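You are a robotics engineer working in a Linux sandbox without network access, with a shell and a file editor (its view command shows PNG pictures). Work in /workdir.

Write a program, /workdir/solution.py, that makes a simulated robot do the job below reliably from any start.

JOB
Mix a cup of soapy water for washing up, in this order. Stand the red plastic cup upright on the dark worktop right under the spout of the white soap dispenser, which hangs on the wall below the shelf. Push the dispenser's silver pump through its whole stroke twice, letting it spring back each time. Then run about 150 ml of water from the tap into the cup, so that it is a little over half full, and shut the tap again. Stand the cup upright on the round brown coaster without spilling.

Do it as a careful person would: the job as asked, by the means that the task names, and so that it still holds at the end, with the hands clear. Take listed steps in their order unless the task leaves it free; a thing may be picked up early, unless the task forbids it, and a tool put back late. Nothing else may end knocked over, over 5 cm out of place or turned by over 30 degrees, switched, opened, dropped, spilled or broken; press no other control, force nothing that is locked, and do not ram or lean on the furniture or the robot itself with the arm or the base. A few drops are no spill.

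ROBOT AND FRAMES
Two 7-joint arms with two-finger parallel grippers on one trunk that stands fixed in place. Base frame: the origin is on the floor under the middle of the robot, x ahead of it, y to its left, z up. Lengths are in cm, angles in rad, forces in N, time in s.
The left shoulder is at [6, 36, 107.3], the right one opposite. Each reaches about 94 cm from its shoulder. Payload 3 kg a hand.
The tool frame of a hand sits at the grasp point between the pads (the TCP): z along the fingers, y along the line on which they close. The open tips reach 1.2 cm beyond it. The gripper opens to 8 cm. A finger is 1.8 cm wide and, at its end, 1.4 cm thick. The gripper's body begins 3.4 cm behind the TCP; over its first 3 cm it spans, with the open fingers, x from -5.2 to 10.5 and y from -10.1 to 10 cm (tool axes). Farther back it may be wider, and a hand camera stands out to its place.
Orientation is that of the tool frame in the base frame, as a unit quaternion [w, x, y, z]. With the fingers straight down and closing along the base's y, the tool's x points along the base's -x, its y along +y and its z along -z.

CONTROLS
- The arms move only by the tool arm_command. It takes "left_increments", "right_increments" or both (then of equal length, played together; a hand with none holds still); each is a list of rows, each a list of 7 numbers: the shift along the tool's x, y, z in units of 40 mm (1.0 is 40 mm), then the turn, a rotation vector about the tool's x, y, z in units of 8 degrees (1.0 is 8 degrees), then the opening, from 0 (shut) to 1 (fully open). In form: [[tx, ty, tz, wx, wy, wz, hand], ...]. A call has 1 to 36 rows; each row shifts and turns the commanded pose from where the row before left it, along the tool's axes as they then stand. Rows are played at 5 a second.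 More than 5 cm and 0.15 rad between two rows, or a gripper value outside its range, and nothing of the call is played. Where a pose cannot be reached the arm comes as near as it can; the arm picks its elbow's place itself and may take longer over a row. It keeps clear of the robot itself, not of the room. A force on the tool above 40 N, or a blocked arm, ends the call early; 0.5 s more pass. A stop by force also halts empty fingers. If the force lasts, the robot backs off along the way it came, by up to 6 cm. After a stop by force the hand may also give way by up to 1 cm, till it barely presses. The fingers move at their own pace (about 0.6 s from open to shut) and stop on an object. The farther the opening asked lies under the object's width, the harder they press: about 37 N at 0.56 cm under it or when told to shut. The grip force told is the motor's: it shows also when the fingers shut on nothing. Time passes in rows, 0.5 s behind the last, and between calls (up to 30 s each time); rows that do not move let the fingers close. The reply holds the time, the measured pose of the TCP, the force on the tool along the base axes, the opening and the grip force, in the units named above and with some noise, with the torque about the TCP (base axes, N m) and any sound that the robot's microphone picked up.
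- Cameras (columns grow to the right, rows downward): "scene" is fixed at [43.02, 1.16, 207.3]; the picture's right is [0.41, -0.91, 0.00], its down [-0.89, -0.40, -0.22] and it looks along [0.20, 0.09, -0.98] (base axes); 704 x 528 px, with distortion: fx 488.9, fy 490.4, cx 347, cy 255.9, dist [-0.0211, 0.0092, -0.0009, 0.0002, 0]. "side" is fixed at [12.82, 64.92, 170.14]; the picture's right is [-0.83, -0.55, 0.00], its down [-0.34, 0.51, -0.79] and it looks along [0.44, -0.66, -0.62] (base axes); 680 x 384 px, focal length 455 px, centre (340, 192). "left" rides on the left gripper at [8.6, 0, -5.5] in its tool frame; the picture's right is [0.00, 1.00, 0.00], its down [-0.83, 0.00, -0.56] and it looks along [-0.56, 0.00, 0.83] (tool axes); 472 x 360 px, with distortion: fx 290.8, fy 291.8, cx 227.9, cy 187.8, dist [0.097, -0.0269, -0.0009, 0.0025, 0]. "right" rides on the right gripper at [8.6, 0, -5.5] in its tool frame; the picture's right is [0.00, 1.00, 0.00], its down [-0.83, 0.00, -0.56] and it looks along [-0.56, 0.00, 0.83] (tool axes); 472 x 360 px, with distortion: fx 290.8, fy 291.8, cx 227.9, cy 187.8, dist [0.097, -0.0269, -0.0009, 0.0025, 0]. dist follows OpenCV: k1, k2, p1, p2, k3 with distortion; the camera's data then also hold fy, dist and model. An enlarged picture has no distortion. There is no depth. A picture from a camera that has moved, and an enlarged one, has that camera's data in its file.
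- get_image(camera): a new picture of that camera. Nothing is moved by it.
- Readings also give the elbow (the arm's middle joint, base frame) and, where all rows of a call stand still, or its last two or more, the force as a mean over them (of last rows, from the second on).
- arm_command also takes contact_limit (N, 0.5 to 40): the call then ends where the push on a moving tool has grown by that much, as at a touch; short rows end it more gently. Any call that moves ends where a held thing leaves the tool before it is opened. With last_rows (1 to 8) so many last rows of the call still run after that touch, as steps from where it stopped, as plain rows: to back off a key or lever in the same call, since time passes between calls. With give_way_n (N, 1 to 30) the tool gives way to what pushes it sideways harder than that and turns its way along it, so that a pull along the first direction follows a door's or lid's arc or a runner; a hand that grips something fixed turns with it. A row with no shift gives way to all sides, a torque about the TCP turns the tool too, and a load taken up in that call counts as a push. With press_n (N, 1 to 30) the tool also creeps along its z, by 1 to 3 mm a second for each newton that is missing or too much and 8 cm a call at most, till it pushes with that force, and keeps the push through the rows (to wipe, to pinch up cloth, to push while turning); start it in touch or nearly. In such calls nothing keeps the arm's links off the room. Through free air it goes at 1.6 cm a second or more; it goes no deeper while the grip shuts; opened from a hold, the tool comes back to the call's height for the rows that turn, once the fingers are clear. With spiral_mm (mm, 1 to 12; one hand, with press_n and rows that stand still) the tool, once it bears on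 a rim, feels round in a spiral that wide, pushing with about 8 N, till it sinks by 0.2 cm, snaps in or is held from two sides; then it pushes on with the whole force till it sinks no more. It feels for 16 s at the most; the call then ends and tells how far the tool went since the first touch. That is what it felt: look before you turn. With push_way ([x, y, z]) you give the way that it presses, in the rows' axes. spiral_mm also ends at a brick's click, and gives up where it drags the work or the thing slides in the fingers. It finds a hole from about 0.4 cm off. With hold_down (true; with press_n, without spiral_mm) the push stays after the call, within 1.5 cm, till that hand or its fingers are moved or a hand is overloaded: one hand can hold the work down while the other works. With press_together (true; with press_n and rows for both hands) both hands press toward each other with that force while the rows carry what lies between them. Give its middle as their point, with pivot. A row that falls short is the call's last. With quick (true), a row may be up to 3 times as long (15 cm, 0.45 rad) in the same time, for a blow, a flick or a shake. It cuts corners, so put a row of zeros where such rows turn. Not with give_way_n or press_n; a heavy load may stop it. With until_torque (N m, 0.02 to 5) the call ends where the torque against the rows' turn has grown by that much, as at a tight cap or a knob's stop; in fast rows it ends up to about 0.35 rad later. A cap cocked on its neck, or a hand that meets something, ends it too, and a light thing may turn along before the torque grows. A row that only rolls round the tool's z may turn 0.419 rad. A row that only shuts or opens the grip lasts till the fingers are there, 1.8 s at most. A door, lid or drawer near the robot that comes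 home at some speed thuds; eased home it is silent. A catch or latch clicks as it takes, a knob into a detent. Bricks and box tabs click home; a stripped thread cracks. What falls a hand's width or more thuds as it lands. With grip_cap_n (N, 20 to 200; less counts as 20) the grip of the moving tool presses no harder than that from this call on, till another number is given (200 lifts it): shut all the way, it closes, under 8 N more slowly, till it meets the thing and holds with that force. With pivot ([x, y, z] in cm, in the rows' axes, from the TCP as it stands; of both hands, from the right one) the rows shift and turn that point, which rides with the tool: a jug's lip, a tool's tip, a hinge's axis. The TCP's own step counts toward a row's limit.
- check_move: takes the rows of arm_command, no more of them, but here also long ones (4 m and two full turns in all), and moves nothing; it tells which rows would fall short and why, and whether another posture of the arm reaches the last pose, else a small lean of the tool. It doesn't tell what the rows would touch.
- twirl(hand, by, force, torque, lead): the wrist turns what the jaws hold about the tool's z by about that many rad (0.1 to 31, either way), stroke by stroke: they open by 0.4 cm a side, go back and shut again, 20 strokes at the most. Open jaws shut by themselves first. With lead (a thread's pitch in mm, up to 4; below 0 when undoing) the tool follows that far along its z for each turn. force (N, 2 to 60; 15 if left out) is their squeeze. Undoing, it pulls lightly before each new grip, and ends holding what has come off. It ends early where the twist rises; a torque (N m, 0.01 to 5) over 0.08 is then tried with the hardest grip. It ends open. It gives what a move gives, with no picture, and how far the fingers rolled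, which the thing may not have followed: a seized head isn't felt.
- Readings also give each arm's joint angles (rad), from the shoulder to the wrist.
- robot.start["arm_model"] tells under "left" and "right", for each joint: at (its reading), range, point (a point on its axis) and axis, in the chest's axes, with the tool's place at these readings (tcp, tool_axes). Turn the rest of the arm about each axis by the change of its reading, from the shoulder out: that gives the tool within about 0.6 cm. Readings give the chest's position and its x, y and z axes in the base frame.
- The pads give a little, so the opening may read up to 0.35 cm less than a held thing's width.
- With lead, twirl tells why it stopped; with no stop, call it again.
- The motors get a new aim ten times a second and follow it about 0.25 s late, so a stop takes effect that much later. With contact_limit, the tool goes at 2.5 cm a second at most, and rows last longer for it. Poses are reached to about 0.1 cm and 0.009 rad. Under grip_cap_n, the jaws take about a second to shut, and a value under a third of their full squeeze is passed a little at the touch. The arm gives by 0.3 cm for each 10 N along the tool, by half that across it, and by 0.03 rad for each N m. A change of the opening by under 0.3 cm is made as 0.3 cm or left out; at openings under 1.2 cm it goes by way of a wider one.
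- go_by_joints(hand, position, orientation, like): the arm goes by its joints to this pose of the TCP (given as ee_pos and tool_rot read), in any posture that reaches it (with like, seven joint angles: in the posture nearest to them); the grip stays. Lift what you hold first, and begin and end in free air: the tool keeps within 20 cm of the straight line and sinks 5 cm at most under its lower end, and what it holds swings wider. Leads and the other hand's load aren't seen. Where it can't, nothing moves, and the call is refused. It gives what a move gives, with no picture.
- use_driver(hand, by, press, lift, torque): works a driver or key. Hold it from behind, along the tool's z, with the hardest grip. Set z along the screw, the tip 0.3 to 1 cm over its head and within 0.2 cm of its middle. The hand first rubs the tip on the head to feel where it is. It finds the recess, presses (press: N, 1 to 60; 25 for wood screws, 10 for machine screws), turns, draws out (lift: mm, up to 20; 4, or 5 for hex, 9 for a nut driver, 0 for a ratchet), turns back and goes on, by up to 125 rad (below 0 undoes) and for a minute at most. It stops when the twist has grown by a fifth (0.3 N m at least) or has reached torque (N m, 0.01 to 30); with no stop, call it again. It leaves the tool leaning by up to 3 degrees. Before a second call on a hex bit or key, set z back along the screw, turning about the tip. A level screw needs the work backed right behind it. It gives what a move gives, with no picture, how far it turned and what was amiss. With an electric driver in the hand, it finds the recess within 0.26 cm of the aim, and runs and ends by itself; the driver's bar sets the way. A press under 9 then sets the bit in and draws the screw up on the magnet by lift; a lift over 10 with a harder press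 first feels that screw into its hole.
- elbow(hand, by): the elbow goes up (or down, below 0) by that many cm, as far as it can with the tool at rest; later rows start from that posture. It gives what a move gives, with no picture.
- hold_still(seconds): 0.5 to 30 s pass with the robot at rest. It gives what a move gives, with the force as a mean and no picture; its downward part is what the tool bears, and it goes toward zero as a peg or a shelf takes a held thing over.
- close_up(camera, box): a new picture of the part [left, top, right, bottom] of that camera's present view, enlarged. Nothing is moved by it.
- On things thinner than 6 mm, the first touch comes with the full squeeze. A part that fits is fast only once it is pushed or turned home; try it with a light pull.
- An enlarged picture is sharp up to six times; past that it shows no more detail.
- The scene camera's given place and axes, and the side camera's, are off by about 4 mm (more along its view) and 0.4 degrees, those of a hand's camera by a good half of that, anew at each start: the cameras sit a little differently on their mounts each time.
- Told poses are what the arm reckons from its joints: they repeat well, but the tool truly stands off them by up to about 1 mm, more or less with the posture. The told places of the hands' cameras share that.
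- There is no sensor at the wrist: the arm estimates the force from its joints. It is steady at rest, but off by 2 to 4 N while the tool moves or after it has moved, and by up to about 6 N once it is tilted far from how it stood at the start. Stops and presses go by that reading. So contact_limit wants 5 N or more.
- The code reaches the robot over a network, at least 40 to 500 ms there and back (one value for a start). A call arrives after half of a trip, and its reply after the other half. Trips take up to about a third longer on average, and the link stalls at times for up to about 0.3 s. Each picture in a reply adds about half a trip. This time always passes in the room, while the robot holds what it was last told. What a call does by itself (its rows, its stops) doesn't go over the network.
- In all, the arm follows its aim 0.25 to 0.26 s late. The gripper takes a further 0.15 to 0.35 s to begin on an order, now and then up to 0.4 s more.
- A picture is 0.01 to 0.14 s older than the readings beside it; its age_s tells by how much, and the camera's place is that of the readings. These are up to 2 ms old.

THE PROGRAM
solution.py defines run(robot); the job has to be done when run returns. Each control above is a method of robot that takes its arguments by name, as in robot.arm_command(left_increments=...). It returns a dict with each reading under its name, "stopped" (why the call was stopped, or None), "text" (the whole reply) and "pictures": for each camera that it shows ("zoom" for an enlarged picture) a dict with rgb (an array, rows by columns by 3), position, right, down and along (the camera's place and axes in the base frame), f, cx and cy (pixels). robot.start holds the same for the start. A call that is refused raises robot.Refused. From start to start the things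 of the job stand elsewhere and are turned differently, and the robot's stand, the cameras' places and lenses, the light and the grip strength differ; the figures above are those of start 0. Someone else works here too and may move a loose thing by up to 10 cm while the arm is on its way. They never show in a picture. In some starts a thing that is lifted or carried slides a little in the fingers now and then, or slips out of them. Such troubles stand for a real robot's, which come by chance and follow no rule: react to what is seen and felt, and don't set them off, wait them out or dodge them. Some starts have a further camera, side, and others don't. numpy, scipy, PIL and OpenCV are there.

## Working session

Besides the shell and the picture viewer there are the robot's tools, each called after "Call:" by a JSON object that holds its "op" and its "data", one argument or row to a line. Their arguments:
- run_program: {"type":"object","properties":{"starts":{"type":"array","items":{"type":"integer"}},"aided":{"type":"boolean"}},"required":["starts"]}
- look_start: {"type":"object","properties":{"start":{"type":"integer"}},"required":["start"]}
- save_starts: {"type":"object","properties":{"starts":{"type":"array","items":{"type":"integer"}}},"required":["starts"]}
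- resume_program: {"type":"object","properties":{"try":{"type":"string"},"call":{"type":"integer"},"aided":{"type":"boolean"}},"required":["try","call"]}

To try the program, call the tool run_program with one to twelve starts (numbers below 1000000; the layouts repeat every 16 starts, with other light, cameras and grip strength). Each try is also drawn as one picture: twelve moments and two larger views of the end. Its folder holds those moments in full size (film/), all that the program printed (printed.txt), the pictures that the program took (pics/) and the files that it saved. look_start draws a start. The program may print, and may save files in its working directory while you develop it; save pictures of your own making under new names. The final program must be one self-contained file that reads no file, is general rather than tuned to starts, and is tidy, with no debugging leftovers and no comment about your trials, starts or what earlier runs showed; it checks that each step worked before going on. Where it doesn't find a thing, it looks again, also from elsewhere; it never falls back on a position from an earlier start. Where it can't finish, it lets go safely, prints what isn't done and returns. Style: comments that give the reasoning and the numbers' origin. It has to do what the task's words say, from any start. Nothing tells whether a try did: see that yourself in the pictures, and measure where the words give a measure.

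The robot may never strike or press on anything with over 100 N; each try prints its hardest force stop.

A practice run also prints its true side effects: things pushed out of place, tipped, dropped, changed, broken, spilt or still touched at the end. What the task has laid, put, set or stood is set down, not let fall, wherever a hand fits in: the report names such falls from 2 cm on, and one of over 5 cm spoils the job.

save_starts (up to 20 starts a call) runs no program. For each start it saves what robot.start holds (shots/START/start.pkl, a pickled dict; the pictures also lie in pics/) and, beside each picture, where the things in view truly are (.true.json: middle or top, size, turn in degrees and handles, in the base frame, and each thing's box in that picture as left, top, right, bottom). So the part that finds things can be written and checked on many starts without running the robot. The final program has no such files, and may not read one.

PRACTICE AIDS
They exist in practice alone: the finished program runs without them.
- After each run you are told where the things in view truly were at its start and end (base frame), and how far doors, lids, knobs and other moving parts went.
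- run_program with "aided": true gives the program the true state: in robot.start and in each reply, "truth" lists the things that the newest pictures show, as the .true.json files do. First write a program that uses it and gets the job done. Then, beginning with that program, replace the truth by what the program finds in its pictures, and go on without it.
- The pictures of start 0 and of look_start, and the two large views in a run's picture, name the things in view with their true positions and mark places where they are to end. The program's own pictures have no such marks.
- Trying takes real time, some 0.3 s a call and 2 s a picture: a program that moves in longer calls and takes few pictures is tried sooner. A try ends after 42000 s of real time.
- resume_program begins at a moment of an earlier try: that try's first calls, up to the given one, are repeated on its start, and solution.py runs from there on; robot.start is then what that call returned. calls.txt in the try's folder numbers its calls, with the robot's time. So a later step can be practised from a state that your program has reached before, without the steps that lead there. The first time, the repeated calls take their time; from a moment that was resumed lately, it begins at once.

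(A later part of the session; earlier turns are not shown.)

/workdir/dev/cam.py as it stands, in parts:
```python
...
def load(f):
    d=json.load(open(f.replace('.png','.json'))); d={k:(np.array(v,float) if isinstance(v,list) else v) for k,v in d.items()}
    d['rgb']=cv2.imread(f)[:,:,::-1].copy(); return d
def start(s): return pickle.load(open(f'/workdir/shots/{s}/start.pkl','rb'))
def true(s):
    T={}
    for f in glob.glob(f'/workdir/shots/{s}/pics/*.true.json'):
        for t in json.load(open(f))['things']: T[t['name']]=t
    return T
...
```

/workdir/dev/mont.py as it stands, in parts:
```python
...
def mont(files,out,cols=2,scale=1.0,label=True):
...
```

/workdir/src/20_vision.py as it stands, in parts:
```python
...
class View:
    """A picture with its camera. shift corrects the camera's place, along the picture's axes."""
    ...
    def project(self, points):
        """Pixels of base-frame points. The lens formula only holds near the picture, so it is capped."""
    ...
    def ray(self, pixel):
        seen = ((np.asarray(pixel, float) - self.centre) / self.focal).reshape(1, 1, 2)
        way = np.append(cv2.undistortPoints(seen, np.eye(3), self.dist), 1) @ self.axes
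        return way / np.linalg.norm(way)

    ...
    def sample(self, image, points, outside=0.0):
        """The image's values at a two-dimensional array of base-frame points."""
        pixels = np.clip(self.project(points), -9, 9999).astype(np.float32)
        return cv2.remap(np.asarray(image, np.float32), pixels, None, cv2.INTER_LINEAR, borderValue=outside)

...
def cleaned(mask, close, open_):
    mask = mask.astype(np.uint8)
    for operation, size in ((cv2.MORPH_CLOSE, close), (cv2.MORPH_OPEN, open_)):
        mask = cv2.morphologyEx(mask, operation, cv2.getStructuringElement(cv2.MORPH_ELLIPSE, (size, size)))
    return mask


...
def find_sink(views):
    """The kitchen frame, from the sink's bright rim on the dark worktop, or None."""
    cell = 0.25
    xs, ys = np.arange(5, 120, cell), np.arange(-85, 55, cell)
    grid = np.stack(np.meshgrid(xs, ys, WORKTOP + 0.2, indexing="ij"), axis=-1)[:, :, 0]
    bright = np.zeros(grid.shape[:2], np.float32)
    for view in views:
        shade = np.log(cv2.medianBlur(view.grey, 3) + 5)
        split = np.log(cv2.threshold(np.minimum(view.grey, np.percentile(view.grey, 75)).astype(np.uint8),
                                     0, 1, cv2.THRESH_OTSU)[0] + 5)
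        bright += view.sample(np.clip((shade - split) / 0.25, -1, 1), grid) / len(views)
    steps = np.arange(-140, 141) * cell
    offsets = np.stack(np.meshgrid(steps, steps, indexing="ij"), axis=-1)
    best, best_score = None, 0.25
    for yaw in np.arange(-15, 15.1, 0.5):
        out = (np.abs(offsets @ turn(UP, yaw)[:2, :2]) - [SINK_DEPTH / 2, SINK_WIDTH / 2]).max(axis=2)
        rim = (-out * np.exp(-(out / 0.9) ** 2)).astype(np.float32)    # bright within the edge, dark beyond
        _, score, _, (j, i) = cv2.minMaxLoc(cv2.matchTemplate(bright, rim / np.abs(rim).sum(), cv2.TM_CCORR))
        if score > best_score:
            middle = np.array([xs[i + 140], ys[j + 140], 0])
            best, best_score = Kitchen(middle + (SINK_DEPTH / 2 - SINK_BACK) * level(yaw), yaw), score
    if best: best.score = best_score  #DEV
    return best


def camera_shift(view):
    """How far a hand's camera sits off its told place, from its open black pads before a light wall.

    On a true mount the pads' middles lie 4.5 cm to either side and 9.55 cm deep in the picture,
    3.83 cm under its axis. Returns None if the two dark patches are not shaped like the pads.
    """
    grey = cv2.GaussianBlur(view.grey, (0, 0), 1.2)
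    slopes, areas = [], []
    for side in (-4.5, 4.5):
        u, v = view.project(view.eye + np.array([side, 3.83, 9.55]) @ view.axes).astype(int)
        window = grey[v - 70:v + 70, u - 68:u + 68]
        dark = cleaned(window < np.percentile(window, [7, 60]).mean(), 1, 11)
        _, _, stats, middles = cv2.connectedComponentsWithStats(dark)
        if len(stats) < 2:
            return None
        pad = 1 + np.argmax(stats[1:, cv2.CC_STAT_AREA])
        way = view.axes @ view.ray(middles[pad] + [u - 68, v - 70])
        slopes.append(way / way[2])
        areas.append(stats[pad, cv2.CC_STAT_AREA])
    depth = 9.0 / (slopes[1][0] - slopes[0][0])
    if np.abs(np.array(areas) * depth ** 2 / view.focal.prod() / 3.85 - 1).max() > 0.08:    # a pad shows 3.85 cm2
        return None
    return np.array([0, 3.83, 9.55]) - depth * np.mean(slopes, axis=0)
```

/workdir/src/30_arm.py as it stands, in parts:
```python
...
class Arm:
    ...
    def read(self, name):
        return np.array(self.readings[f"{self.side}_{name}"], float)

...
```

```bash
cd /workdir && cat src/30_arm.py && cat dev/log.py dev/V.py dev/cam.py dev/mont.py dev/kin.py dev/coll.py
```

```text
# ---------------------------------------------------------------- moving

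class Stopped(NotDone):
    """A move ended early or short of its goal."""


def hand_axes(heading, pitch):
    """Tool axes with the fingers along heading, pitch under the level, and the camera below them."""
    return turn(UP, heading) @ turn([0, 1, 0], 90 + pitch)


def angle_between(a, b):
    return np.degrees(Rotation.from_matrix(a.T @ b).magnitude())


class Arm:
    """One arm. Rows count from the commanded pose, so that is kept in place and axes."""

    def __init__(self, robot, side, readings):
        self.robot, self.side, self.readings = robot, side, readings
        self.opening, self.shift = 1.0, np.zeros(3)
        self.place, self.axes = self.pose()

    def read(self, name):
        return np.array(self.readings[f"{self.side}_{name}"], float)

    def pose(self):
        return self.read("ee_pos"), Rotation.from_quat(np.roll(self.read("tool_rot"), -1)).as_matrix()

    def look(self):
        return View(self.robot.get_image(camera=self.side)["pictures"][self.side], self.shift)

    def rows(self, poses, speed, spin):
        """Rows through the poses at speed (cm/s) and spin (degrees/s), five to the second."""
        place, axes, rows = self.place, self.axes, []
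        for goal, goal_axes in poses:
            twist = np.degrees(Rotation.from_matrix(axes.T @ goal_axes).as_rotvec())
            count = max(1, int(np.ceil(5 * max(np.linalg.norm(goal - place) / speed, np.linalg.norm(twist) / spin))))
            for _ in range(count):
                row = np.concatenate([(goal - place) @ axes / 4, twist / 8]) / count
                rows.append(row.tolist() + [self.opening])
                axes = axes @ turn(twist / count, 1)
            place = goal
        return rows

    def play(self, poses, speed=14.0, spin=35.0, **options):
        """Go through the poses; returns why the robot stopped on the way, or None."""
        rows = self.rows(poses, speed, spin)
        for first in range(0, len(rows), 36):
            options[f"{self.side}_increments"] = rows[first:first + 36]
            self.readings.update(self.robot.arm_command(**options))
            if self.readings["stopped"]:
                self.place, self.axes = self.pose()
                return self.readings["stopped"]
        self.place, self.axes = poses[-1]
        return None

    def move(self, *poses, **options):
        """Go through free air and check the arrival.

        After a touch the robot resets its commanded pose, which shows as a small miss at the end
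        of the next free move. The measured pose is then taken over and the miss made good.
        """
        goal, goal_axes = poses[-1]
        for _ in range(2):
            stop = self.play(poses, **options)
            if stop:
                raise Stopped(f"the {self.side} arm was {stop}")
            place, axes = self.pose()
            if np.linalg.norm(place - goal) < 0.22 and angle_between(axes, goal_axes) < 1:
                return
            self.place, self.axes, poses = place, axes, poses[-1:]
        if np.linalg.norm(place - goal) > 0.5 or angle_between(axes, goal_axes) > 3:
            raise Stopped(f"the {self.side} arm does not reach {goal.round()}")

    def reaches(self, *poses):
        rows = self.rows(poses, speed=60, spin=120)
        return "fall short" not in self.robot.check_move(**{f"{self.side}_increments": rows})["text"]

    def swing(self, place, axes, like):
        """Go by the joints into the posture nearest to like; only for use high in free air."""
        try:
            self.readings.update(self.robot.go_by_joints(
                hand=self.side, position=place.tolist(), like=list(like),
                orientation=np.roll(Rotation.from_matrix(axes).as_quat(), 1).tolist()))
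            self.place, self.axes = self.pose()
        except self.robot.Refused:
            pass
        self.move((place, axes))

    def jaws(self, width, **options):
        """Open or shut the fingers to a width; returns the width that they come to."""
        self.opening = width / 8
        self.play([(self.place, self.axes)], **options)
        return float(self.read("finger_gap"))



# ---- DEV logging wrapper
import pickle as _pk
class _Spy:
    def __init__(s, r): s.r=r; s.start=r.start; s.Refused=r.Refused; s.log=[]; s.n=0
    def __getattr__(s, name):
        f=getattr(s.r,name)
        def call(**k):
            s.n+=1
            try: rep=f(**k)
            except s.r.Refused as e: print('REFUSED',name,e); raise
            s.log.append((s.n,name,{a:b for a,b in k.items() if 'incre' not in a},{a:b for a,b in rep.items() if a!='pictures'}))
            if rep.get('stopped') and 'as much as was asked' not in rep['stopped']: print('  STOP',s.n,rep['stopped'][:120])
            if 'chest axes' in rep['text']:
                rest=[l for l in rep['text'].split('chest axes')[1].split('\n')[1:] if l and not l.startswith('stop')]
                if rest: print('  NOTE',s.n,rest)
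            return rep
        return call
_run=run
def run(robot):
    global SPY
    SPY=_Spy(robot); np.set_printoptions(suppress=True,precision=2,linewidth=170)
    try: _run(SPY)
    finally: _pk.dump(SPY.log,open('log.pkl','wb'))
import glob as _g
from cam import load,start,true
from mont import mont
for _f in sorted(_g.glob('/workdir/src/[12]*.py')): exec(open(_f).read())
np.set_printoptions(suppress=True,precision=2,linewidth=170)
import numpy as np, cv2, json, pickle, glob
def load(f):
    d=json.load(open(f.replace('.png','.json'))); d={k:(np.array(v,float) if isinstance(v,list) else v) for k,v in d.items()}
    d['rgb']=cv2.imread(f)[:,:,::-1].copy(); return d
def start(s): return pickle.load(open(f'/workdir/shots/{s}/start.pkl','rb'))
def true(s):
    T={}
    for f in glob.glob(f'/workdir/shots/{s}/pics/*.true.json'):
        for t in json.load(open(f))['things']: T[t['name']]=t
    return T
def K(p): return np.array([[p['f'],0,p['cx']],[0,p.get('fy',p['f']),p['cy']],[0,0,1.]])
def Rm(p): return np.array([p['right'],p['down'],p['along']],float)
def proj(p,P):
    P=np.asarray(P,float); c=(P.reshape(-1,3)-p['position'])@Rm(p).T
    return cv2.projectPoints(c,np.zeros(3),np.zeros(3),K(p),np.array(p.get('dist',np.zeros(5)),float))[0].reshape(P.shape[:-1]+(2,))
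def ray(p,uv):
    n=cv2.undistortPoints(np.array(uv,float).reshape(-1,1,2),K(p),np.array(p.get('dist',np.zeros(5)),float)).reshape(-1,2)
    d=np.c_[n,np.ones(len(n))]@Rm(p); return d/np.linalg.norm(d,axis=1)[:,None]
def tri(obs):
    A=np.zeros((3,3));b=np.zeros(3)
    for p,uv in obs:
        d=ray(p,uv)[0]; M=np.eye(3)-np.outer(d,d); A+=M; b+=M@p['position']
    return np.linalg.solve(A,b)
def hit(p,uv,ax,val):
    d=ray(p,uv); return p['position']+d*((val-p['position'][ax])/d[:,ax])[:,None]
def top(p,z,x=(100,15),y=(70,-60),s=10):
    X,Y=np.meshgrid(np.arange(x[0],x[1],-1/s),np.arange(y[0],y[1],-1/s),indexing='ij')
    uv=proj(p,np.dstack([X,Y,X*0+z])).astype(np.float32)
    return cv2.remap(p['rgb'],uv[...,0],uv[...,1],cv2.INTER_LINEAR)
import sys,cv2,numpy as np
def mont(files,out,cols=2,scale=1.0,label=True):
    ims=[cv2.imread(f) if isinstance(f,str) else f for f in files]
    h=max(i.shape[0] for i in ims);w=max(i.shape[1] for i in ims)
    rows=(len(ims)+cols-1)//cols
    M=np.zeros((rows*h,cols*w,3),np.uint8)
    for k,i in enumerate(ims):
        i=i.copy()
        if label and isinstance(files[k],str): cv2.putText(i,files[k][-40:],(3,14),0,0.45,(0,255,255),1)
        M[k//cols*h:k//cols*h+i.shape[0],k%cols*w:k%cols*w+i.shape[1]]=i
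    if scale!=1: M=cv2.resize(M,None,fx=scale,fy=scale,interpolation=cv2.INTER_AREA if scale<1 else cv2.INTER_CUBIC)
    cv2.imwrite(out,M)
if __name__=='__main__':
    mont(sys.argv[4:],sys.argv[1],int(sys.argv[2]),float(sys.argv[3]))
import sys; sys.path.insert(0,'/workdir/dev')
from lib0 import *
S=pickle.load(open('/workdir/shots/0/start.pkl','rb'))
M={h:{k:np.array(v,float) for k,v in S['arm_model'][h].items()} for h in('left','right')}
CH=np.array([0,0,107.3])
def rod(a,t):
    K=np.array([[0,-a[2],a[1]],[a[2],0,-a[0]],[-a[1],a[0],0]]); return np.eye(3)+np.sin(t)*K+(1-np.cos(t))*K@K
def fk(h,q):
    m=M[h]; R=np.eye(3); t=np.zeros(3); P=[];A=[]
    for i in range(7):
        P.append(R@m['point'][i]+t+CH); A.append(R@m['axis'][i])
        Ri=rod(m['axis'][i],q[i]-m['at'][i]); t=t+R@(m['point'][i]-Ri@m['point'][i]); R=R@Ri
    return R@m['tcp']+t+CH, R@m['tool_axes'].T, np.array(P),np.array(A)
def ik(h,p,R,q,it=80,bias=0.0):
    q=np.array(q,float); lo,hi=M[h]['range'].T
    for k in range(it):
        p0,R0,P,A=fk(h,q)
        e=np.r_[(p-p0)/30,cv2.Rodrigues(R@R0.T)[0].ravel()]
        if np.linalg.norm(e)<2e-4 and k>0: return q,True
        J=np.vstack([np.cross(A,p0-P).T/30,A.T])
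        w=1/(1+np.abs((hi-lo)**2*(2*q-hi-lo)/(4*(hi-q+1e-3)**2*(q-lo+1e-3)**2))*bias)
        dq=w*(J.T@np.linalg.solve((J*w)@J.T+1e-4*np.eye(6),e))
        dq*=min(1,0.3/np.abs(dq).max()); q=np.clip(q+dq,lo,hi)
    return q,False
def margin(h,q):
    lo,hi=M[h]['range'].T; return np.minimum(q-lo,hi-q).min()
if __name__=='__main__':
    rng=np.random.default_rng(0); h='left'; lo,hi=M[h]['range'].T
    for x,y in [(27,18),(27,30),(32,29),(35,12),(37,17),(41,28),(45,18),(55,30)]:
        print(x,y)
        for yaw in [-150,-120,-90,-60,-30,0,30,60,90]:
            best=None
            for k in range(25):
                q,ok=ik(h,np.array([x,y,99.5]),aim(yaw,45,180),np.clip(M[h]['at']+rng.normal(0,0.9,7),lo,hi),it=40)
                if ok:
                    P=fk(h,q)[2]
                    if P[3,2]<112 or P[4,2]<103 or abs(q[4])>2.3: continue
                    if best is None or margin(h,q)>best[0]: best=(margin(h,q),q,P)
            if best and best[0]>0.1: print('   ',yaw,round(best[0],2),best[1].round(1),best[2][3].round(),best[2][4].round())
from kin import *
def spheres(h,q):
    p,R,P,A=fk(h,q); S=[]
    w=P[4]; fz=A[4]*(1 if h=='right' else -1); side=A[5]
    if fz@(w-P[3])<0: fz=-fz
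    for t in (0,.33,.66,1): S.append((*(P[0]*(1-t)+t*P[3]),7))
    for t in (-6,6): S.append((*(P[3]+t*A[3]),6))
    for a,b,r in [(3,0,5.5),(8.2,0,5),(0,-30,6),(0,-22,5.8),(5.2,-18,4.5),(9,-10,3.5)]: S.append((*(w+a*side+b*fz),r))
    S.append((*w,5))
    for t,r in [(12,4.4),(16,4.5),(20.7,5),(24.2,5.2)]: S.append((*(p-t*R[:,2]),r))
    S.append((*(p+R@[0,7,-12.3]),2.4));S.append((*(p+R@[0,-7,-12.3]),2.4))
    for y in (-7.8,-4,0,4,7.8):
        S.append((*(p+R@[0,y,-5.5]),2.5)); S.append((*(p+R@[0,y*.95,-8.5]),3.0))
    S.append((*(p+R@[9,0,-6.3]),1.6)); S.append((*(p+R@[-3.5,0,-7.3]),2.2))
    return np.array(S)
tube=np.array([(82.8,-17,z) for z in np.arange(92,121,1.5)]+[(73.3+9.5*np.cos(t),-17,121+9.5*np.sin(t)) for t in np.linspace(0,np.pi,20)]+[(63.8,-17,z) for z in np.arange(100,121,1.5)])
def clear(S,off):
    d=(np.linalg.norm(S[:,None,:3]-(tube[25:]+off),axis=2)-S[:,3:]-1.3).min()
    d2=(np.linalg.norm(S[:,None,:3]-(tube[:25]+off),axis=2)-S[:,3:]-1.3).min()
    return round(d,1),round(d2,1),round((89.2+off[0]-S[:,0]-S[:,3]).min(),1),round((S[4:,2]-S[4:,3]-91.3).min(),1)
def apart(A,B): return round((np.linalg.norm(A[:,None,:3]-B[:,:3],axis=2)-A[:,3:]-B[:,3]).min(),1)
if __name__=='__main__':
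    Sr=spheres('right',[0.719, 0.583, -0.634, 1.662, 1.665, 0.407, -1.538]); print(clear(Sr,np.zeros(3)),Sr[6:8].round(), apart(Sr,spheres('left',[-0.22, 0.955, 1.166, 1.693, -1.581, 0.52, 0.873])))
    for yaw,pit,like in [(15,25,[-0.1,.7,0,1.4,-1.5,-.35,1.3]),(20,25,[-0.8,.8,1.2,1.4,-2.2,-.1,1.3]),(25,25,[-0.8,.8,1.2,1.4,-2.2,-.1,1.3]),(25,35,[-0.8,.9,1.2,1.4,-1.2,.1,0.5]),(30,30,[-0.8,.9,1.2,1.4,-1.0,.1,0.3]),(35,30,[-0.8,1.0,1.2,1.4,-.3,.1,-0.3]),(40,25,[0.2,.6,-.2,1.6,1.5,.6,-1.5])]:
        print(yaw,pit)
        for off in [(-5,5,0),(-5,-5,0),(0,0,0),(5,5,0),(5,-10,0)]:
            off=np.array(off); R=aim(yaw,pit,180)
            q,ok=ik('right',np.array([82.8,-23.5,104.8])+off-.3*R[:,2],R,like)
            Rl=aim(-55,42,180); ql,okl=ik('left',np.array([63,-16,101.1])+off-.8*Rl[:,2],Rl,[0.7,.6,0,1.6,0,.3,0])
            S=spheres('right',q); print('  ',off[:2],ok,okl,q.round(1),'m%.2f'%margin('right',q),*clear(S,off),'apart',apart(S,spheres('left',ql)))
```

```bash
cd /workdir && for s in 6 9 21 22 25 29; do ls runs/008_start$s/pics | tr '\n' ' '; echo; done; python3 dev/mont.py /tmp/m.jpg 3 1 $(for s in 6 9 21 22 25 29; do ls runs/008_start$s/pics/*_right.png | tail -1; done); ls runs/008_start0/pics/*.png; python3 dev/mont.py /tmp/m2.jpg 3 1 $(ls runs/008_start0/pics/*.png | grep -v 000_)
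```

```text
000_left.json 000_left.png 000_right.json 000_right.png 000_scene.json 000_scene.png 000_side.json 000_side.png 002_right.json 002_right.png 005_right.json 005_right.png 
000_left.json 000_left.png 000_right.json 000_right.png 000_scene.json 000_scene.png 000_side.json 000_side.png 002_right.json 002_right.png 004_right.json 004_right.png 
000_left.json 000_left.png 000_right.json 000_right.png 000_scene.json 000_scene.png 000_side.json 000_side.png 002_right.json 002_right.png 005_right.json 005_right.png 
000_left.json 000_left.png 000_right.json 000_right.png 000_scene.json 000_scene.png 000_side.json 000_side.png 002_right.json 002_right.png 005_right.json 005_right.png 
000_left.json 000_left.png 000_right.json 000_right.png 000_scene.json 000_scene.png 000_side.json 000_side.png 002_right.json 002_right.png 005_right.json 005_right.png 
000_left.json 000_left.png 000_right.json 000_right.png 000_scene.json 000_scene.png 000_side.json 000_side.png 002_right.json 002_right.png 005_right.json 005_right.png 
runs/008_start0/pics/000_left.png
runs/008_start0/pics/000_right.png
runs/008_start0/pics/000_scene.png
runs/008_start0/pics/000_side.png
runs/008_start0/pics/002_right.png
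runs/008_start0/pics/005_right.png
runs/008_start0/pics/007_right.png
runs/008_start0/pics/010_right.png
runs/008_start0/pics/012_right.png
runs/008_start0/pics/014_right.png
runs/008_start0/pics/017_left.png
runs/008_start0/pics/020_left.png
runs/008_start0/pics/022_left.png
```

View /tmp/m.jpg

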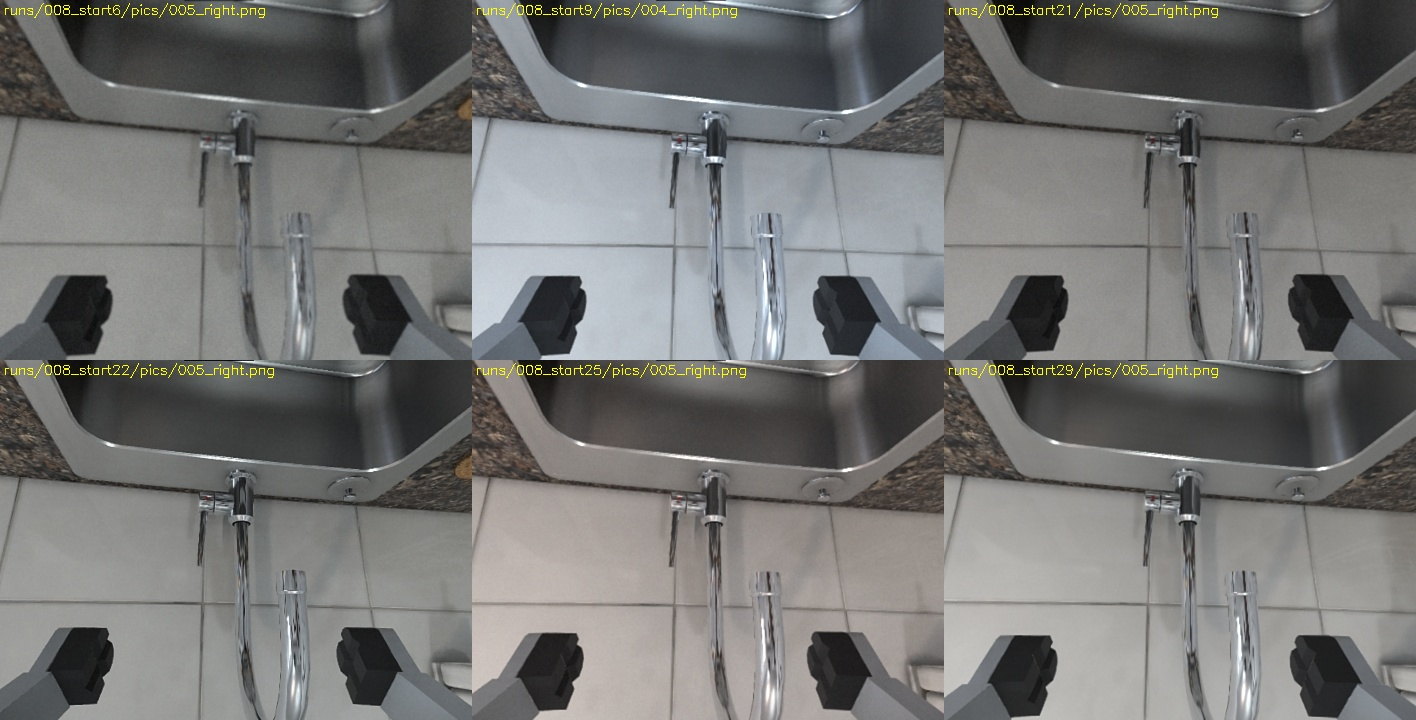

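View /tmp/m2.jpg

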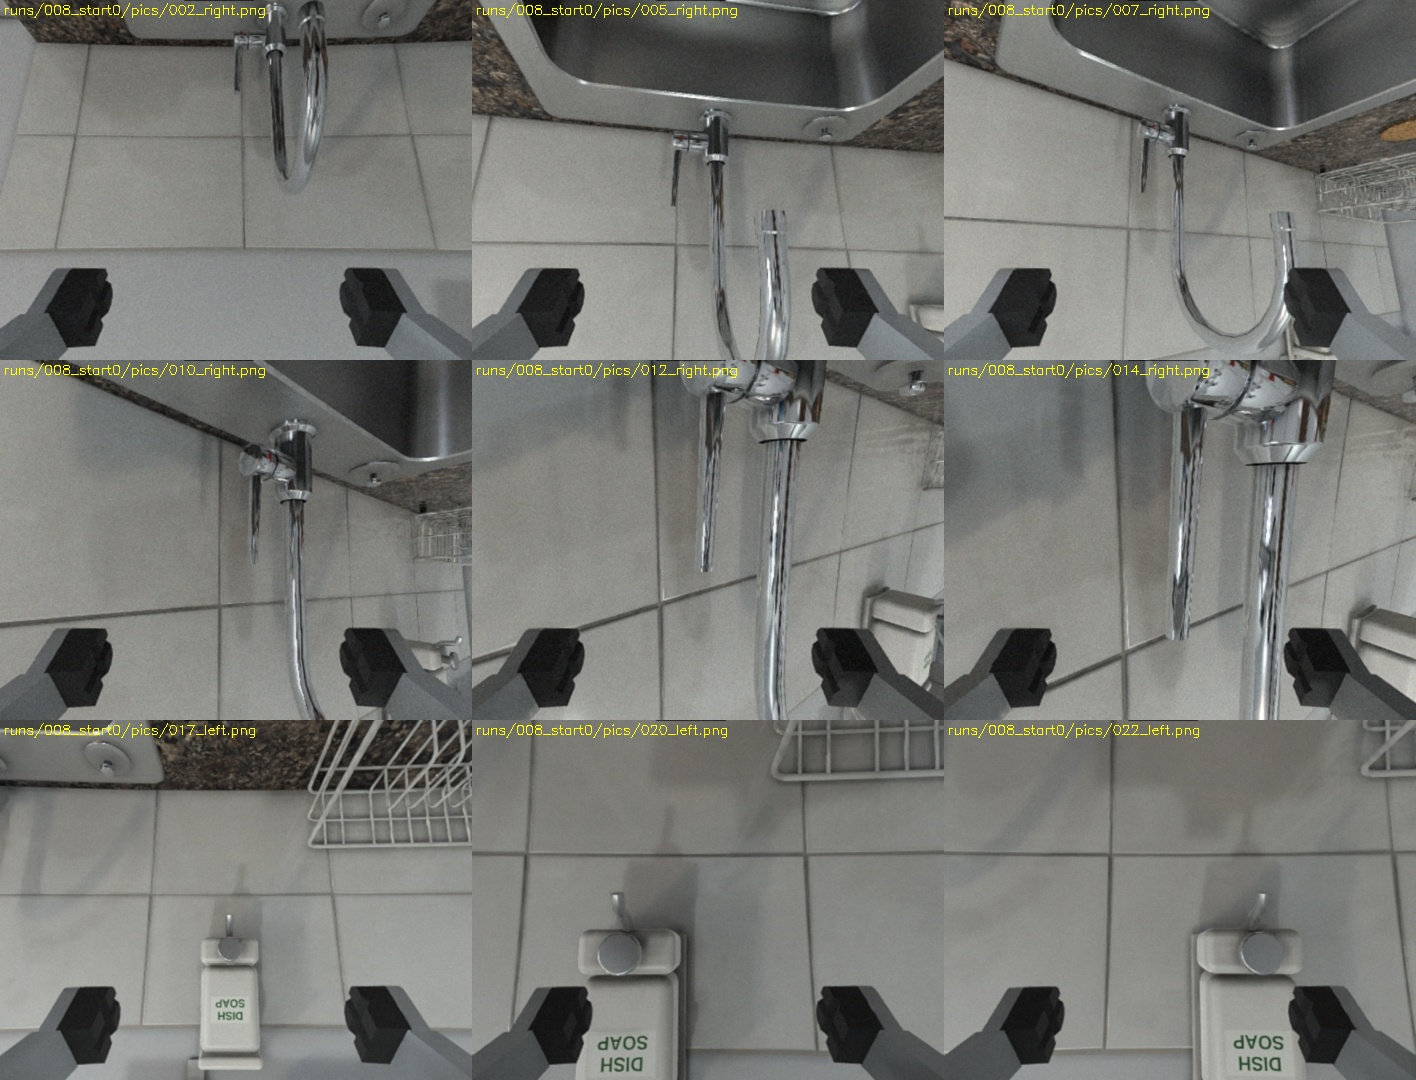

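```bash
cd /workdir && python3 dev/mont.py /tmp/m.jpg 3 1 $(for s in 6 9 21 22 25 29; do ls runs/008_start$s/pics/002_right.png; done); cat > /tmp/a.py <<'E'
import sys; sys.path.insert(0,'/workdir/dev')
from V import *
import glob
def dbg(view):
    grey = cv2.GaussianBlur(view.grey, (0, 0), 1.2)
    slopes, areas = [], []
    for side in (-4.5, 4.5):
        u, v = view.project(view.eye + np.array([side, 3.83, 9.55]) @ view.axes).astype(int)
        window = grey[v - 70:v + 70, u - 68:u + 68]
        dark = cleaned(window < np.percentile(window, [7, 60]).mean(), 1, 11)
        _, _, stats, middles = cv2.connectedComponentsWithStats(dark)
        pad = 1 + np.argmax(stats[1:, cv2.CC_STAT_AREA])
        way = view.axes @ view.ray(middles[pad] + [u - 68, v - 70])
        slopes.append(way / way[2])
        areas.append(stats[pad, cv2.CC_STAT_AREA])
    depth = 9.0 / (slopes[1][0] - slopes[0][0])
    return np.array(areas) * depth ** 2 / view.focal.prod(), np.array([0, 3.83, 9.55]) - depth * np.mean(slopes, axis=0), np.percentile(window,[7,25,40,60])
for s in (0,1,3,4,18,27,6,9,21,22,25,29):
    d=f'runs/008_start{s}/pics/'
    print(s,*dbg(View(load(d+'002_right.png'))),'|',*dbg(View(load(d+'000_right.png'))))
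E
python3 /tmp/a.py
```

```text
0 [4.14 3.85] [0.12 0.2  0.3 ] [ 28.16  91.75 116.94 134.32] | [3.88 3.78] [0.1  0.17 0.2 ] [ 42.1   51.3   94.36 120.65]
1 [3.97 3.85] [-0.03 -0.11 -0.11] [ 34.2  100.84 131.88 148.08] | [3.77 3.84] [-0.05 -0.14 -0.22] [ 47.83  66.27 123.11 136.66]
3 [3.93 3.85] [-0.02 -0.09 -0.03] [ 33.04  99.6  128.82 143.94] | [3.75 3.8 ] [-0.04 -0.13 -0.13] [ 42.11  77.14 114.9  122.46]
4 [3.87 4.05] [-0.27  0.02  0.09] [ 31.83 103.19 134.18 149.98] | [3.72 4.01] [-0.28 -0.01  0.01] [ 48.29  60.46 107.3  132.33]
18 [3.91 3.88] [-0.05  0.15  0.08] [ 30.1   92.74 121.24 136.81] | [3.78 3.85] [-0.05  0.11 -0.01] [ 50.29  77.45 114.8  137.81]
27 [3.9  3.77] [ 0.04 -0.01 -0.33] [ 34.56 103.53 131.37 147.14] | [3.72 3.73] [ 0.03 -0.05 -0.44] [ 46.7  115.66 122.86 129.49]
6 [4.59 3.79] [0.13 0.04 0.58] [ 29.83  96.48 129.01 147.5 ] | [3.84 3.9 ] [ 0.04 -0.02  0.32] [ 48.16  57.72 121.47 146.41]
9 [4.36 3.88] [ 0.08 -0.04  0.31] [ 30.39  99.73 132.24 150.15] | [3.72 3.75] [-0.05  0.9   0.36] [ 56.73  64.24  75.29 146.31]
21 [4.27 3.89] [-0.13 -0.09  0.01] [ 27.93  89.64 117.21 132.15] | [3.76 3.91] [-0.18 -0.16 -0.15] [ 46.06  57.78 105.59 127.59]
22 [5.2  3.57] [0.29 0.14 0.43] [ 35.87 111.21 140.63 160.48] | [5.4  6.61] [0.41 0.74 0.1 ] [ 51.85  60.06  77.33 148.58]
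25 [4.2  3.79] [0.22 0.02 0.14] [ 31.38  98.92 127.17 146.6 ] | [3.87 3.76] [ 0.19 -0.02  0.02] [ 45.14  51.37 105.48 131.07]
29 [4.28 3.98] [0.01 0.08 0.55] [ 30.92  88.13 134.58 152.61] | [3.94 3.97] [-0.02  0.01  0.44] [ 47.53  60.23 105.36 134.12]
```

View /tmp/m.jpg

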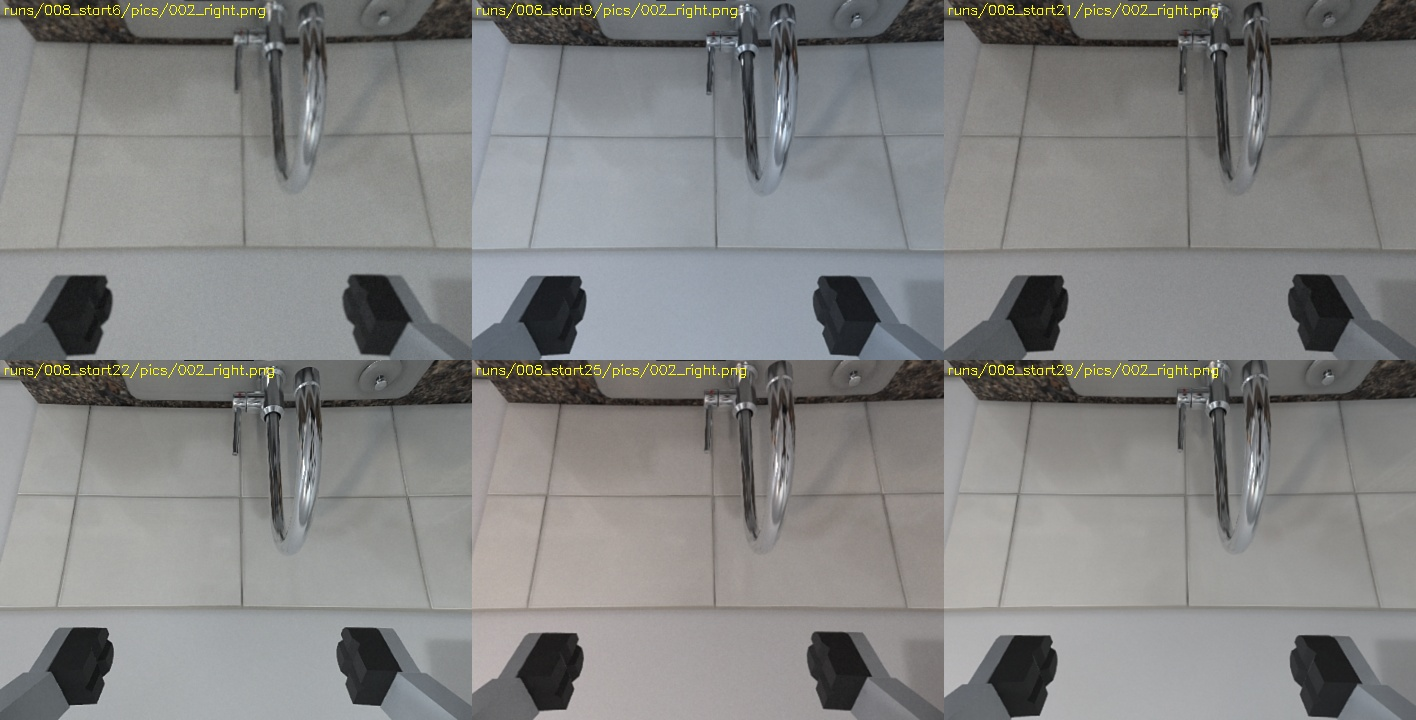

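```bash
cd /workdir && cat > /tmp/a.py <<'E'
import sys; sys.path.insert(0,'/workdir/dev')
from V import *
import glob
def dbg(view,k):
    grey = cv2.GaussianBlur(view.grey, (0, 0), 1.2)
    slopes, areas = [], []
    for side in (-4.5, 4.5):
        u, v = view.project(view.eye + np.array([side, 3.83, 9.55]) @ view.axes).astype(int)
        window = grey[v - 70:v + 70, u - 68:u + 68]
        dark = cleaned(window < np.percentile(window, [7, 60])@[1-k,k], 1, 11)
        _, _, stats, middles = cv2.connectedComponentsWithStats(dark)
        pad = 1 + np.argmax(stats[1:, cv2.CC_STAT_AREA])
        way = view.axes @ view.ray(middles[pad] + [u - 68, v - 70])
        slopes.append(way / way[2])
        areas.append(stats[pad, cv2.CC_STAT_AREA])
    depth = 9.0 / (slopes[1][0] - slopes[0][0])
    return np.r_[np.array(areas) * depth ** 2 / view.focal.prod(), np.array([0, 3.83, 9.55]) - depth * np.mean(slopes, axis=0)]
for s in (0,1,3,4,18,27,6,9,21,22,25,29):
    d=f'runs/008_start{s}/pics/'
    print(s,*[dbg(View(load(f)),.3) for f in sorted(glob.glob(d+'*_right.png'))[:3]],dbg(View(load(d+'000_right.png')),.5))
for s in (0,1,3,4,18,27):
    d=f'runs/008_start{s}/pics/'
    print(s,*[dbg(View(load(f)),.3) for f in sorted(glob.glob(d+'*_left.png'))[:3]],dbg(View(load(d+'000_left.png')),.5))
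E
python3 /tmp/a.py; cat runs/008_start0/pics/002_right.json; ls runs/008_start0 runs/008_start0/pics | head -40
```

```text
0 [3.72 3.64 0.1  0.17 0.2 ] [3.76 3.66 0.09 0.19 0.24] [3.76 3.64 0.09 0.19 0.24] [3.88 3.78 0.1  0.17 0.2 ]
1 [ 3.6   3.65 -0.05 -0.14 -0.21] [ 3.66  3.67 -0.05 -0.11 -0.16] [ 3.66  3.67 -0.05 -0.11 -0.16] [ 3.77  3.84 -0.05 -0.14 -0.22]
3 [ 3.59  3.64 -0.04 -0.13 -0.13] [ 3.59  3.65 -0.03 -0.1  -0.06] [ 3.6   3.63 -0.04 -0.1  -0.06] [ 3.75  3.8  -0.04 -0.13 -0.13]
4 [ 3.57  3.86 -0.28 -0.01  0.01] [ 3.56  3.84 -0.29  0.01  0.06] [ 3.59  3.85 -0.29  0.01  0.06] [ 3.72  4.01 -0.28 -0.01  0.01]
18 [ 3.59  3.67 -0.05  0.11 -0.  ] [ 3.61  3.68 -0.06  0.13  0.05] [ 3.63  3.69 -0.05  0.14  0.05] [ 3.78  3.85 -0.05  0.11 -0.01]
27 [ 3.56  3.56  0.02 -0.05 -0.43] [ 3.56  3.55  0.03 -0.02 -0.37] [ 3.58  3.53  0.03 -0.02 -0.37] [ 3.72  3.73  0.03 -0.05 -0.44]
6 [ 3.69  3.72  0.03 -0.01  0.32] [3.75 3.7  0.04 0.01 0.38] [3.76 3.73 0.04 0.02 0.38] [ 3.84  3.9   0.04 -0.02  0.32]
9 [ 3.69  3.67  0.04 -0.09  0.17] [ 3.74  3.71  0.04 -0.07  0.22] [ 3.74  3.71  0.04 -0.07  0.22] [ 3.72  3.75 -0.05  0.9   0.36]
21 [ 3.59  3.73 -0.19 -0.16 -0.16] [ 3.58  3.76 -0.19 -0.13 -0.11] [ 3.62  3.77 -0.19 -0.13 -0.11] [ 3.76  3.91 -0.18 -0.16 -0.15]
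22 [ 4.    6.83  0.25  0.4  -0.26] [3.78 3.66 0.13 0.15 0.06] [3.78 3.66 0.13 0.15 0.06] [5.4  6.61 0.41 0.74 0.1 ]
25 [ 3.71  3.61  0.19 -0.02  0.03] [3.77 3.6  0.19 0.   0.08] [3.77 3.6  0.19 0.   0.08] [ 3.87  3.76  0.19 -0.02  0.02]
29 [ 3.78  3.82 -0.02  0.01  0.44] [ 3.79  3.83 -0.02  0.03  0.48] [ 3.79  3.83 -0.02  0.03  0.48] [ 3.94  3.97 -0.02  0.01  0.44]
0 [ 3.63  3.74 -0.12  0.18  0.02] [ 3.62  3.73 -0.13  0.2   0.09] [ 3.62  3.79 -0.13  0.2   0.11] [ 3.82  3.95 -0.12  0.19  0.01]
1 [ 3.59  3.56  0.04 -0.07 -0.28] [ 3.63  3.64  0.03 -0.05 -0.22] [ 3.64  3.66  0.03 -0.05 -0.19] [ 3.79  3.74  0.04 -0.08 -0.29]
3 [ 3.73  3.72 -0.01 -0.25  0.32] [ 3.74  3.75 -0.01 -0.23  0.37] [ 3.75  3.81 -0.01 -0.23  0.39] [ 3.82  3.84 -0.01 -0.25  0.32]
4 [ 3.64  3.91 -0.26  0.1   0.49] [ 3.68  3.95 -0.26  0.12  0.53] [ 3.68  3.98 -0.26  0.13  0.56] [ 3.81  4.07 -0.25  0.1   0.49]
18 [ 3.6   3.71 -0.09  0.05 -0.19] [ 3.62  3.76 -0.1   0.07 -0.14] [ 3.65  3.77 -0.09  0.07 -0.12] [ 3.78  3.87 -0.09  0.05 -0.2 ]
27 [3.68 3.7  0.   0.05 0.02] [3.71 3.71 0.01 0.07 0.07] [3.7  3.77 0.01 0.08 0.09] [3.85 3.87 0.01 0.05 0.01]
{"position": [40.79, -25.23, 137.0], "right": [-0.0009, 1.0, -0.0011], "down": [0.3089, 0.0013, 0.9511], "along": [0.9511, 0.0004, -0.3089], "f": 290.8, "cx": 227.9, "cy": 187.8, "fy": 291.8, "dist": [0.097, -0.0269, -0.0009, 0.0025, 0], "model": "radial", "age_s": 0.037}runs/008_start0:
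calls.txt
film
film.png
log.pkl
pics
printed.txt
solution.py

runs/008_start0/pics:
000_left.json
000_left.png
000_right.json
000_right.png
000_scene.json
000_scene.png
000_side.json
000_side.png
002_right.json
002_right.png
005_right.json
005_right.png
007_right.json
007_right.png
010_right.json
010_right.png
012_right.json
012_right.png
014_right.json
014_right.png
017_left.json
017_left.png
020_left.json
020_left.png
022_left.json
022_left.png
```

```bash
cd /workdir && python3 - <<'E'
import re
p='src/20_vision.py'; s=open(p).read()
a=s.index('def camera_shift')
s=s[:a]+'''def camera_shift(view):
    """How far a hand's camera sits off its told place, from its open black pads before a light wall.

    On a true mount the pads' middles lie 4.5 cm to either side and 9.5 cm deep in the picture,
    3.81 cm under its axis, and each shows 3.7 cm2. Returns None if the dark patches do not fit that.
    """
    grey = cv2.GaussianBlur(view.grey, (0, 0), 1.2)
    slopes, areas = [], []
    for side in (-4.5, 4.5):
        u, v = view.project(view.eye + np.array([side, 3.81, 9.5]) @ view.axes).astype(int)
        window = grey[v - 70:v + 70, u - 68:u + 68]
        black, wall = np.percentile(window, [7, 60])
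        dark = cleaned(window < 0.7 * black + 0.3 * wall, 1, 11)       # under the shaded grey of the fingers
        _, _, stats, middles = cv2.connectedComponentsWithStats(dark)
        if len(stats) < 2:
            return None
        pad = 1 + np.argmax(stats[1:, cv2.CC_STAT_AREA])
        way = view.axes @ view.ray(middles[pad] + [u - 68, v - 70])
        slopes.append(way / way[2])
        areas.append(stats[pad, cv2.CC_STAT_AREA])
    depth = 9.0 / (slopes[1][0] - slopes[0][0])
    if np.abs(np.array(areas) * depth ** 2 / view.focal.prod() / 3.7 - 1).max() > 0.13:
        return None
    return np.array([0, 3.81, 9.5]) - depth * np.mean(slopes, axis=0)


'''
s=s.replace("    if best: best.score = best_score  #DEV\n","")
open(p,'w').write(s)
E
cat > /tmp/a.py <<'E'
import sys; sys.path.insert(0,'/workdir/dev')
from V import *
import json
T=true(0)
for k,v in T.items(): print(k,{a:b for a,b in v.items() if a not in('name','box')})
for s in range(32):
    S=start(s); p=S['pictures']['left']; print(s,p['f'],p['cx'],p['cy'],p['rgb'].shape[:2],end=' | ')
E
python3 /tmp/a.py
```

```text
plastic cup {'centre': [44.4, 17.7, 96.0], 'size': [7.4, 7.2, 10.0], 'yaw': 91.0, 'tilt': 0, 'foot_top_z': [91.0, 101.0]}
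spot under the soap dispenser {'top': [78.0, 21.0, 91.0], 'size': [15.0, 15.0], 'yaw': -90.0}
dish soap pump {'centre': [79.4, 21.0, 121.9], 'handles': [[78.8, 21.0, 121.9]], 'moves': 'slides', 'axis': [1.0, 0.0, 0.0], 'now': -0.0, 'shut_open': [0.0, 1.1]}
coaster {'centre': [62.9, 25.2, 91.3], 'size': [10.0, 10.0, 0.6], 'yaw': 157.0, 'tilt': 0, 'foot_top_z': [91.0, 91.6]}
tap spout {'centre': [75.0, -17.0, 118.2], 'handles': [[63.8, -17.0, 114.6]], 'moves': 'turns', 'axis': [0.0, 0.0, 1.0], 'pivot': [82.8, -17.0, 100.2], 'now': 0.0, 'shut_open': [0.0, 60.0]}
0 290.8 227.9 187.8 (360, 472) | 1 290.8 227.9 187.8 (360, 472) | 2 290.8 227.9 187.8 (360, 472) | 3 290.8 227.9 187.8 (360, 472) | 4 290.8 227.9 187.8 (360, 472) | 5 290.8 227.9 187.8 (360, 472) | 6 290.8 227.9 187.8 (360, 472) | 7 290.8 227.9 187.8 (360, 472) | 8 290.8 227.9 187.8 (360, 472) | 9 290.8 227.9 187.8 (360, 472) | 10 290.8 227.9 187.8 (360, 472) | 11 290.8 227.9 187.8 (360, 472) | 12 290.8 227.9 187.8 (360, 472) | 13 290.8 227.9 187.8 (360, 472) | 14 290.8 227.9 187.8 (360, 472) | 15 290.8 227.9 187.8 (360, 472) | 16 290.8 227.9 187.8 (360, 472) | 17 290.8 227.9 187.8 (360, 472) | 18 290.8 227.9 187.8 (360, 472) | 19 290.8 227.9 187.8 (360, 472) | 20 290.8 227.9 187.8 (360, 472) | 21 290.8 227.9 187.8 (360, 472) | 22 290.8 227.9 187.8 (360, 472) | 23 290.8 227.9 187.8 (360, 472) | 24 290.8 227.9 187.8 (360, 472) | 25 290.8 227.9 187.8 (360, 472) | 26 290.8 227.9 187.8 (360, 472) | 27 290.8 227.9 187.8 (360, 472) | 28 290.8 227.9 187.8 (360, 472) | 29 290.8 227.9 187.8 (360, 472) | 30 290.8 227.9 187.8 (360, 472) | 31 290.8 227.9 187.8 (360, 472) | 
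```

```bash
cd /workdir && cat >> dev/V.py <<'E'
def korigin(s):
    T=true(s%16)
    if 'tap spout' in T: return np.array(T['tap spout']['pivot'][:2]+[0.])
    return np.array(T['spot under the soap dispenser']['top'][:2]+[0.])+[4.8,-38,0]
E
cat > /tmp/a.py <<'E'
import sys; sys.path.insert(0,'/workdir/dev')
from V import *
import glob
for s in range(32):
    T=true(s); o=korigin(s)
    print(s,o[:2],[ (np.array(T[k]['handles'][0])-o).round(1).tolist() for k in ('tap spout','dish soap pump') if k in T], (np.array(T['plastic cup']['centre'])-o)[:2], (np.array(T['coaster']['centre'])-o)[:2]) if s<16 else 0
def patch(view,a,b,half=4,res=0.04):
    a=np.array(a,float);b=np.array(b,float); ax=(b-a)/np.linalg.norm(b-a)
    side=np.cross(ax,a-view.eye); side/=np.linalg.norm(side)
    t=np.arange(0,np.linalg.norm(b-a),res)[::-1]; u=np.arange(-half,half+1e-6,res)[::-1]
    P=a+t[:,None,None]*ax+u[None,:,None]*side
    im=view.sample(view.rgb,P)[:,:,::-1].clip(0,255).astype(np.uint8).copy()
    im[::4,len(u)//2]=(0,0,255)
    for k in range(0,len(t),25): im[len(t)-1-k,:8]=(0,255,0)
    for k in range(0,len(u),25): im[:6,k]=(0,255,0)
    return im
ims=[]
for s in (0,3):
    o=korigin(s); fs=sorted(glob.glob(f'runs/008_start{s}/pics/*_right.png'))[1:]
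    sh=camera_shift(View(load(fs[0])))
    V=[View(load(f),sh) for f in fs]
    for v in V[1:]: ims.append(patch(v,o+[0,-6.5,94],o+[0,-6.5,110]))
    for v in V[1:3]: ims.append(patch(v,o+[-19,0,110],o+[-19,0,126]))
mont(ims,'/tmp/m.jpg',7)
E
python3 /tmp/a.py
```

```text
0 [ 82.8 -17. ] [[-19.0, 0.0, 114.6], [-4.0, 38.0, 121.9]] [-38.4  34.7] [-19.9  42.2]
1 [ 82.8 -22. ] [[-19.0, 0.0, 114.6], [-4.1, 38.0, 121.9]] [-27.9  37.2] [-12.9  34.1]
2 [ 77.8 -17. ] [[-4.0, 38.0, 121.9]] [-31.4  31.6] [-11.5  34.3]
3 [ 77.8 -22. ] [[-19.0, 0.0, 114.6], [-4.0, 38.0, 121.9]] [-31.7  32.5] [-5. 33.]
4 [ 77.8 -12. ] [[-19.0, 0.0, 114.6], [-4.0, 38.0, 121.9]] [-37.1  39.6] [-25.2  31. ]
5 [ 77.8 -17. ] [[-4.1, 38.0, 121.9]] [-46.   46.2] [-40.8  33.8]
6 [ 87.8 -27. ] [[-19.0, 0.0, 114.6], [-4.1, 38.0, 121.9]] [-51.2  45.9] [-10.6  36. ]
7 [ 82.8 -17. ] [[-19.0, 0.0, 114.6], [-4.0, 38.0, 121.9]] [-49.1  35.2] [-31.6  39.6]
8 [ 77.8 -22. ] [[-4.1, 38.0, 121.9]] [-42.7  33.3] [ 0.3 39.3]
9 [ 87.8 -17. ] [[-4.0, 38.0, 121.9]] [-43.6  33.5] [-28.4  41.9]
10 [ 82.8 -22. ] [[-19.0, 0.0, 114.6], [-4.0, 38.0, 121.9]] [-34.8  32.7] [-8.3 35.7]
11 [ 77.8 -22. ] [[-4.0, 38.0, 121.9]] [-43.2  36.5] [-24.8  38. ]
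12 [ 82.8 -17. ] [[-19.0, 0.0, 114.6], [-4.0, 38.0, 121.9]] [-38.4  31.1] [-24.9  36.7]
13 [ 77.8 -12. ] [[-4.1, 38.0, 121.9]] [-50.8  30.5] [-24.   43.6]
14 [ 77.8 -17. ] [[-4.1, 38.0, 121.9]] [-41.1  34.8] [-24.3  34.1]
15 [ 77.8 -17. ] [[-4.1, 38.0, 121.9]] [-43.4  37.5] [-29.3  43.3]
```

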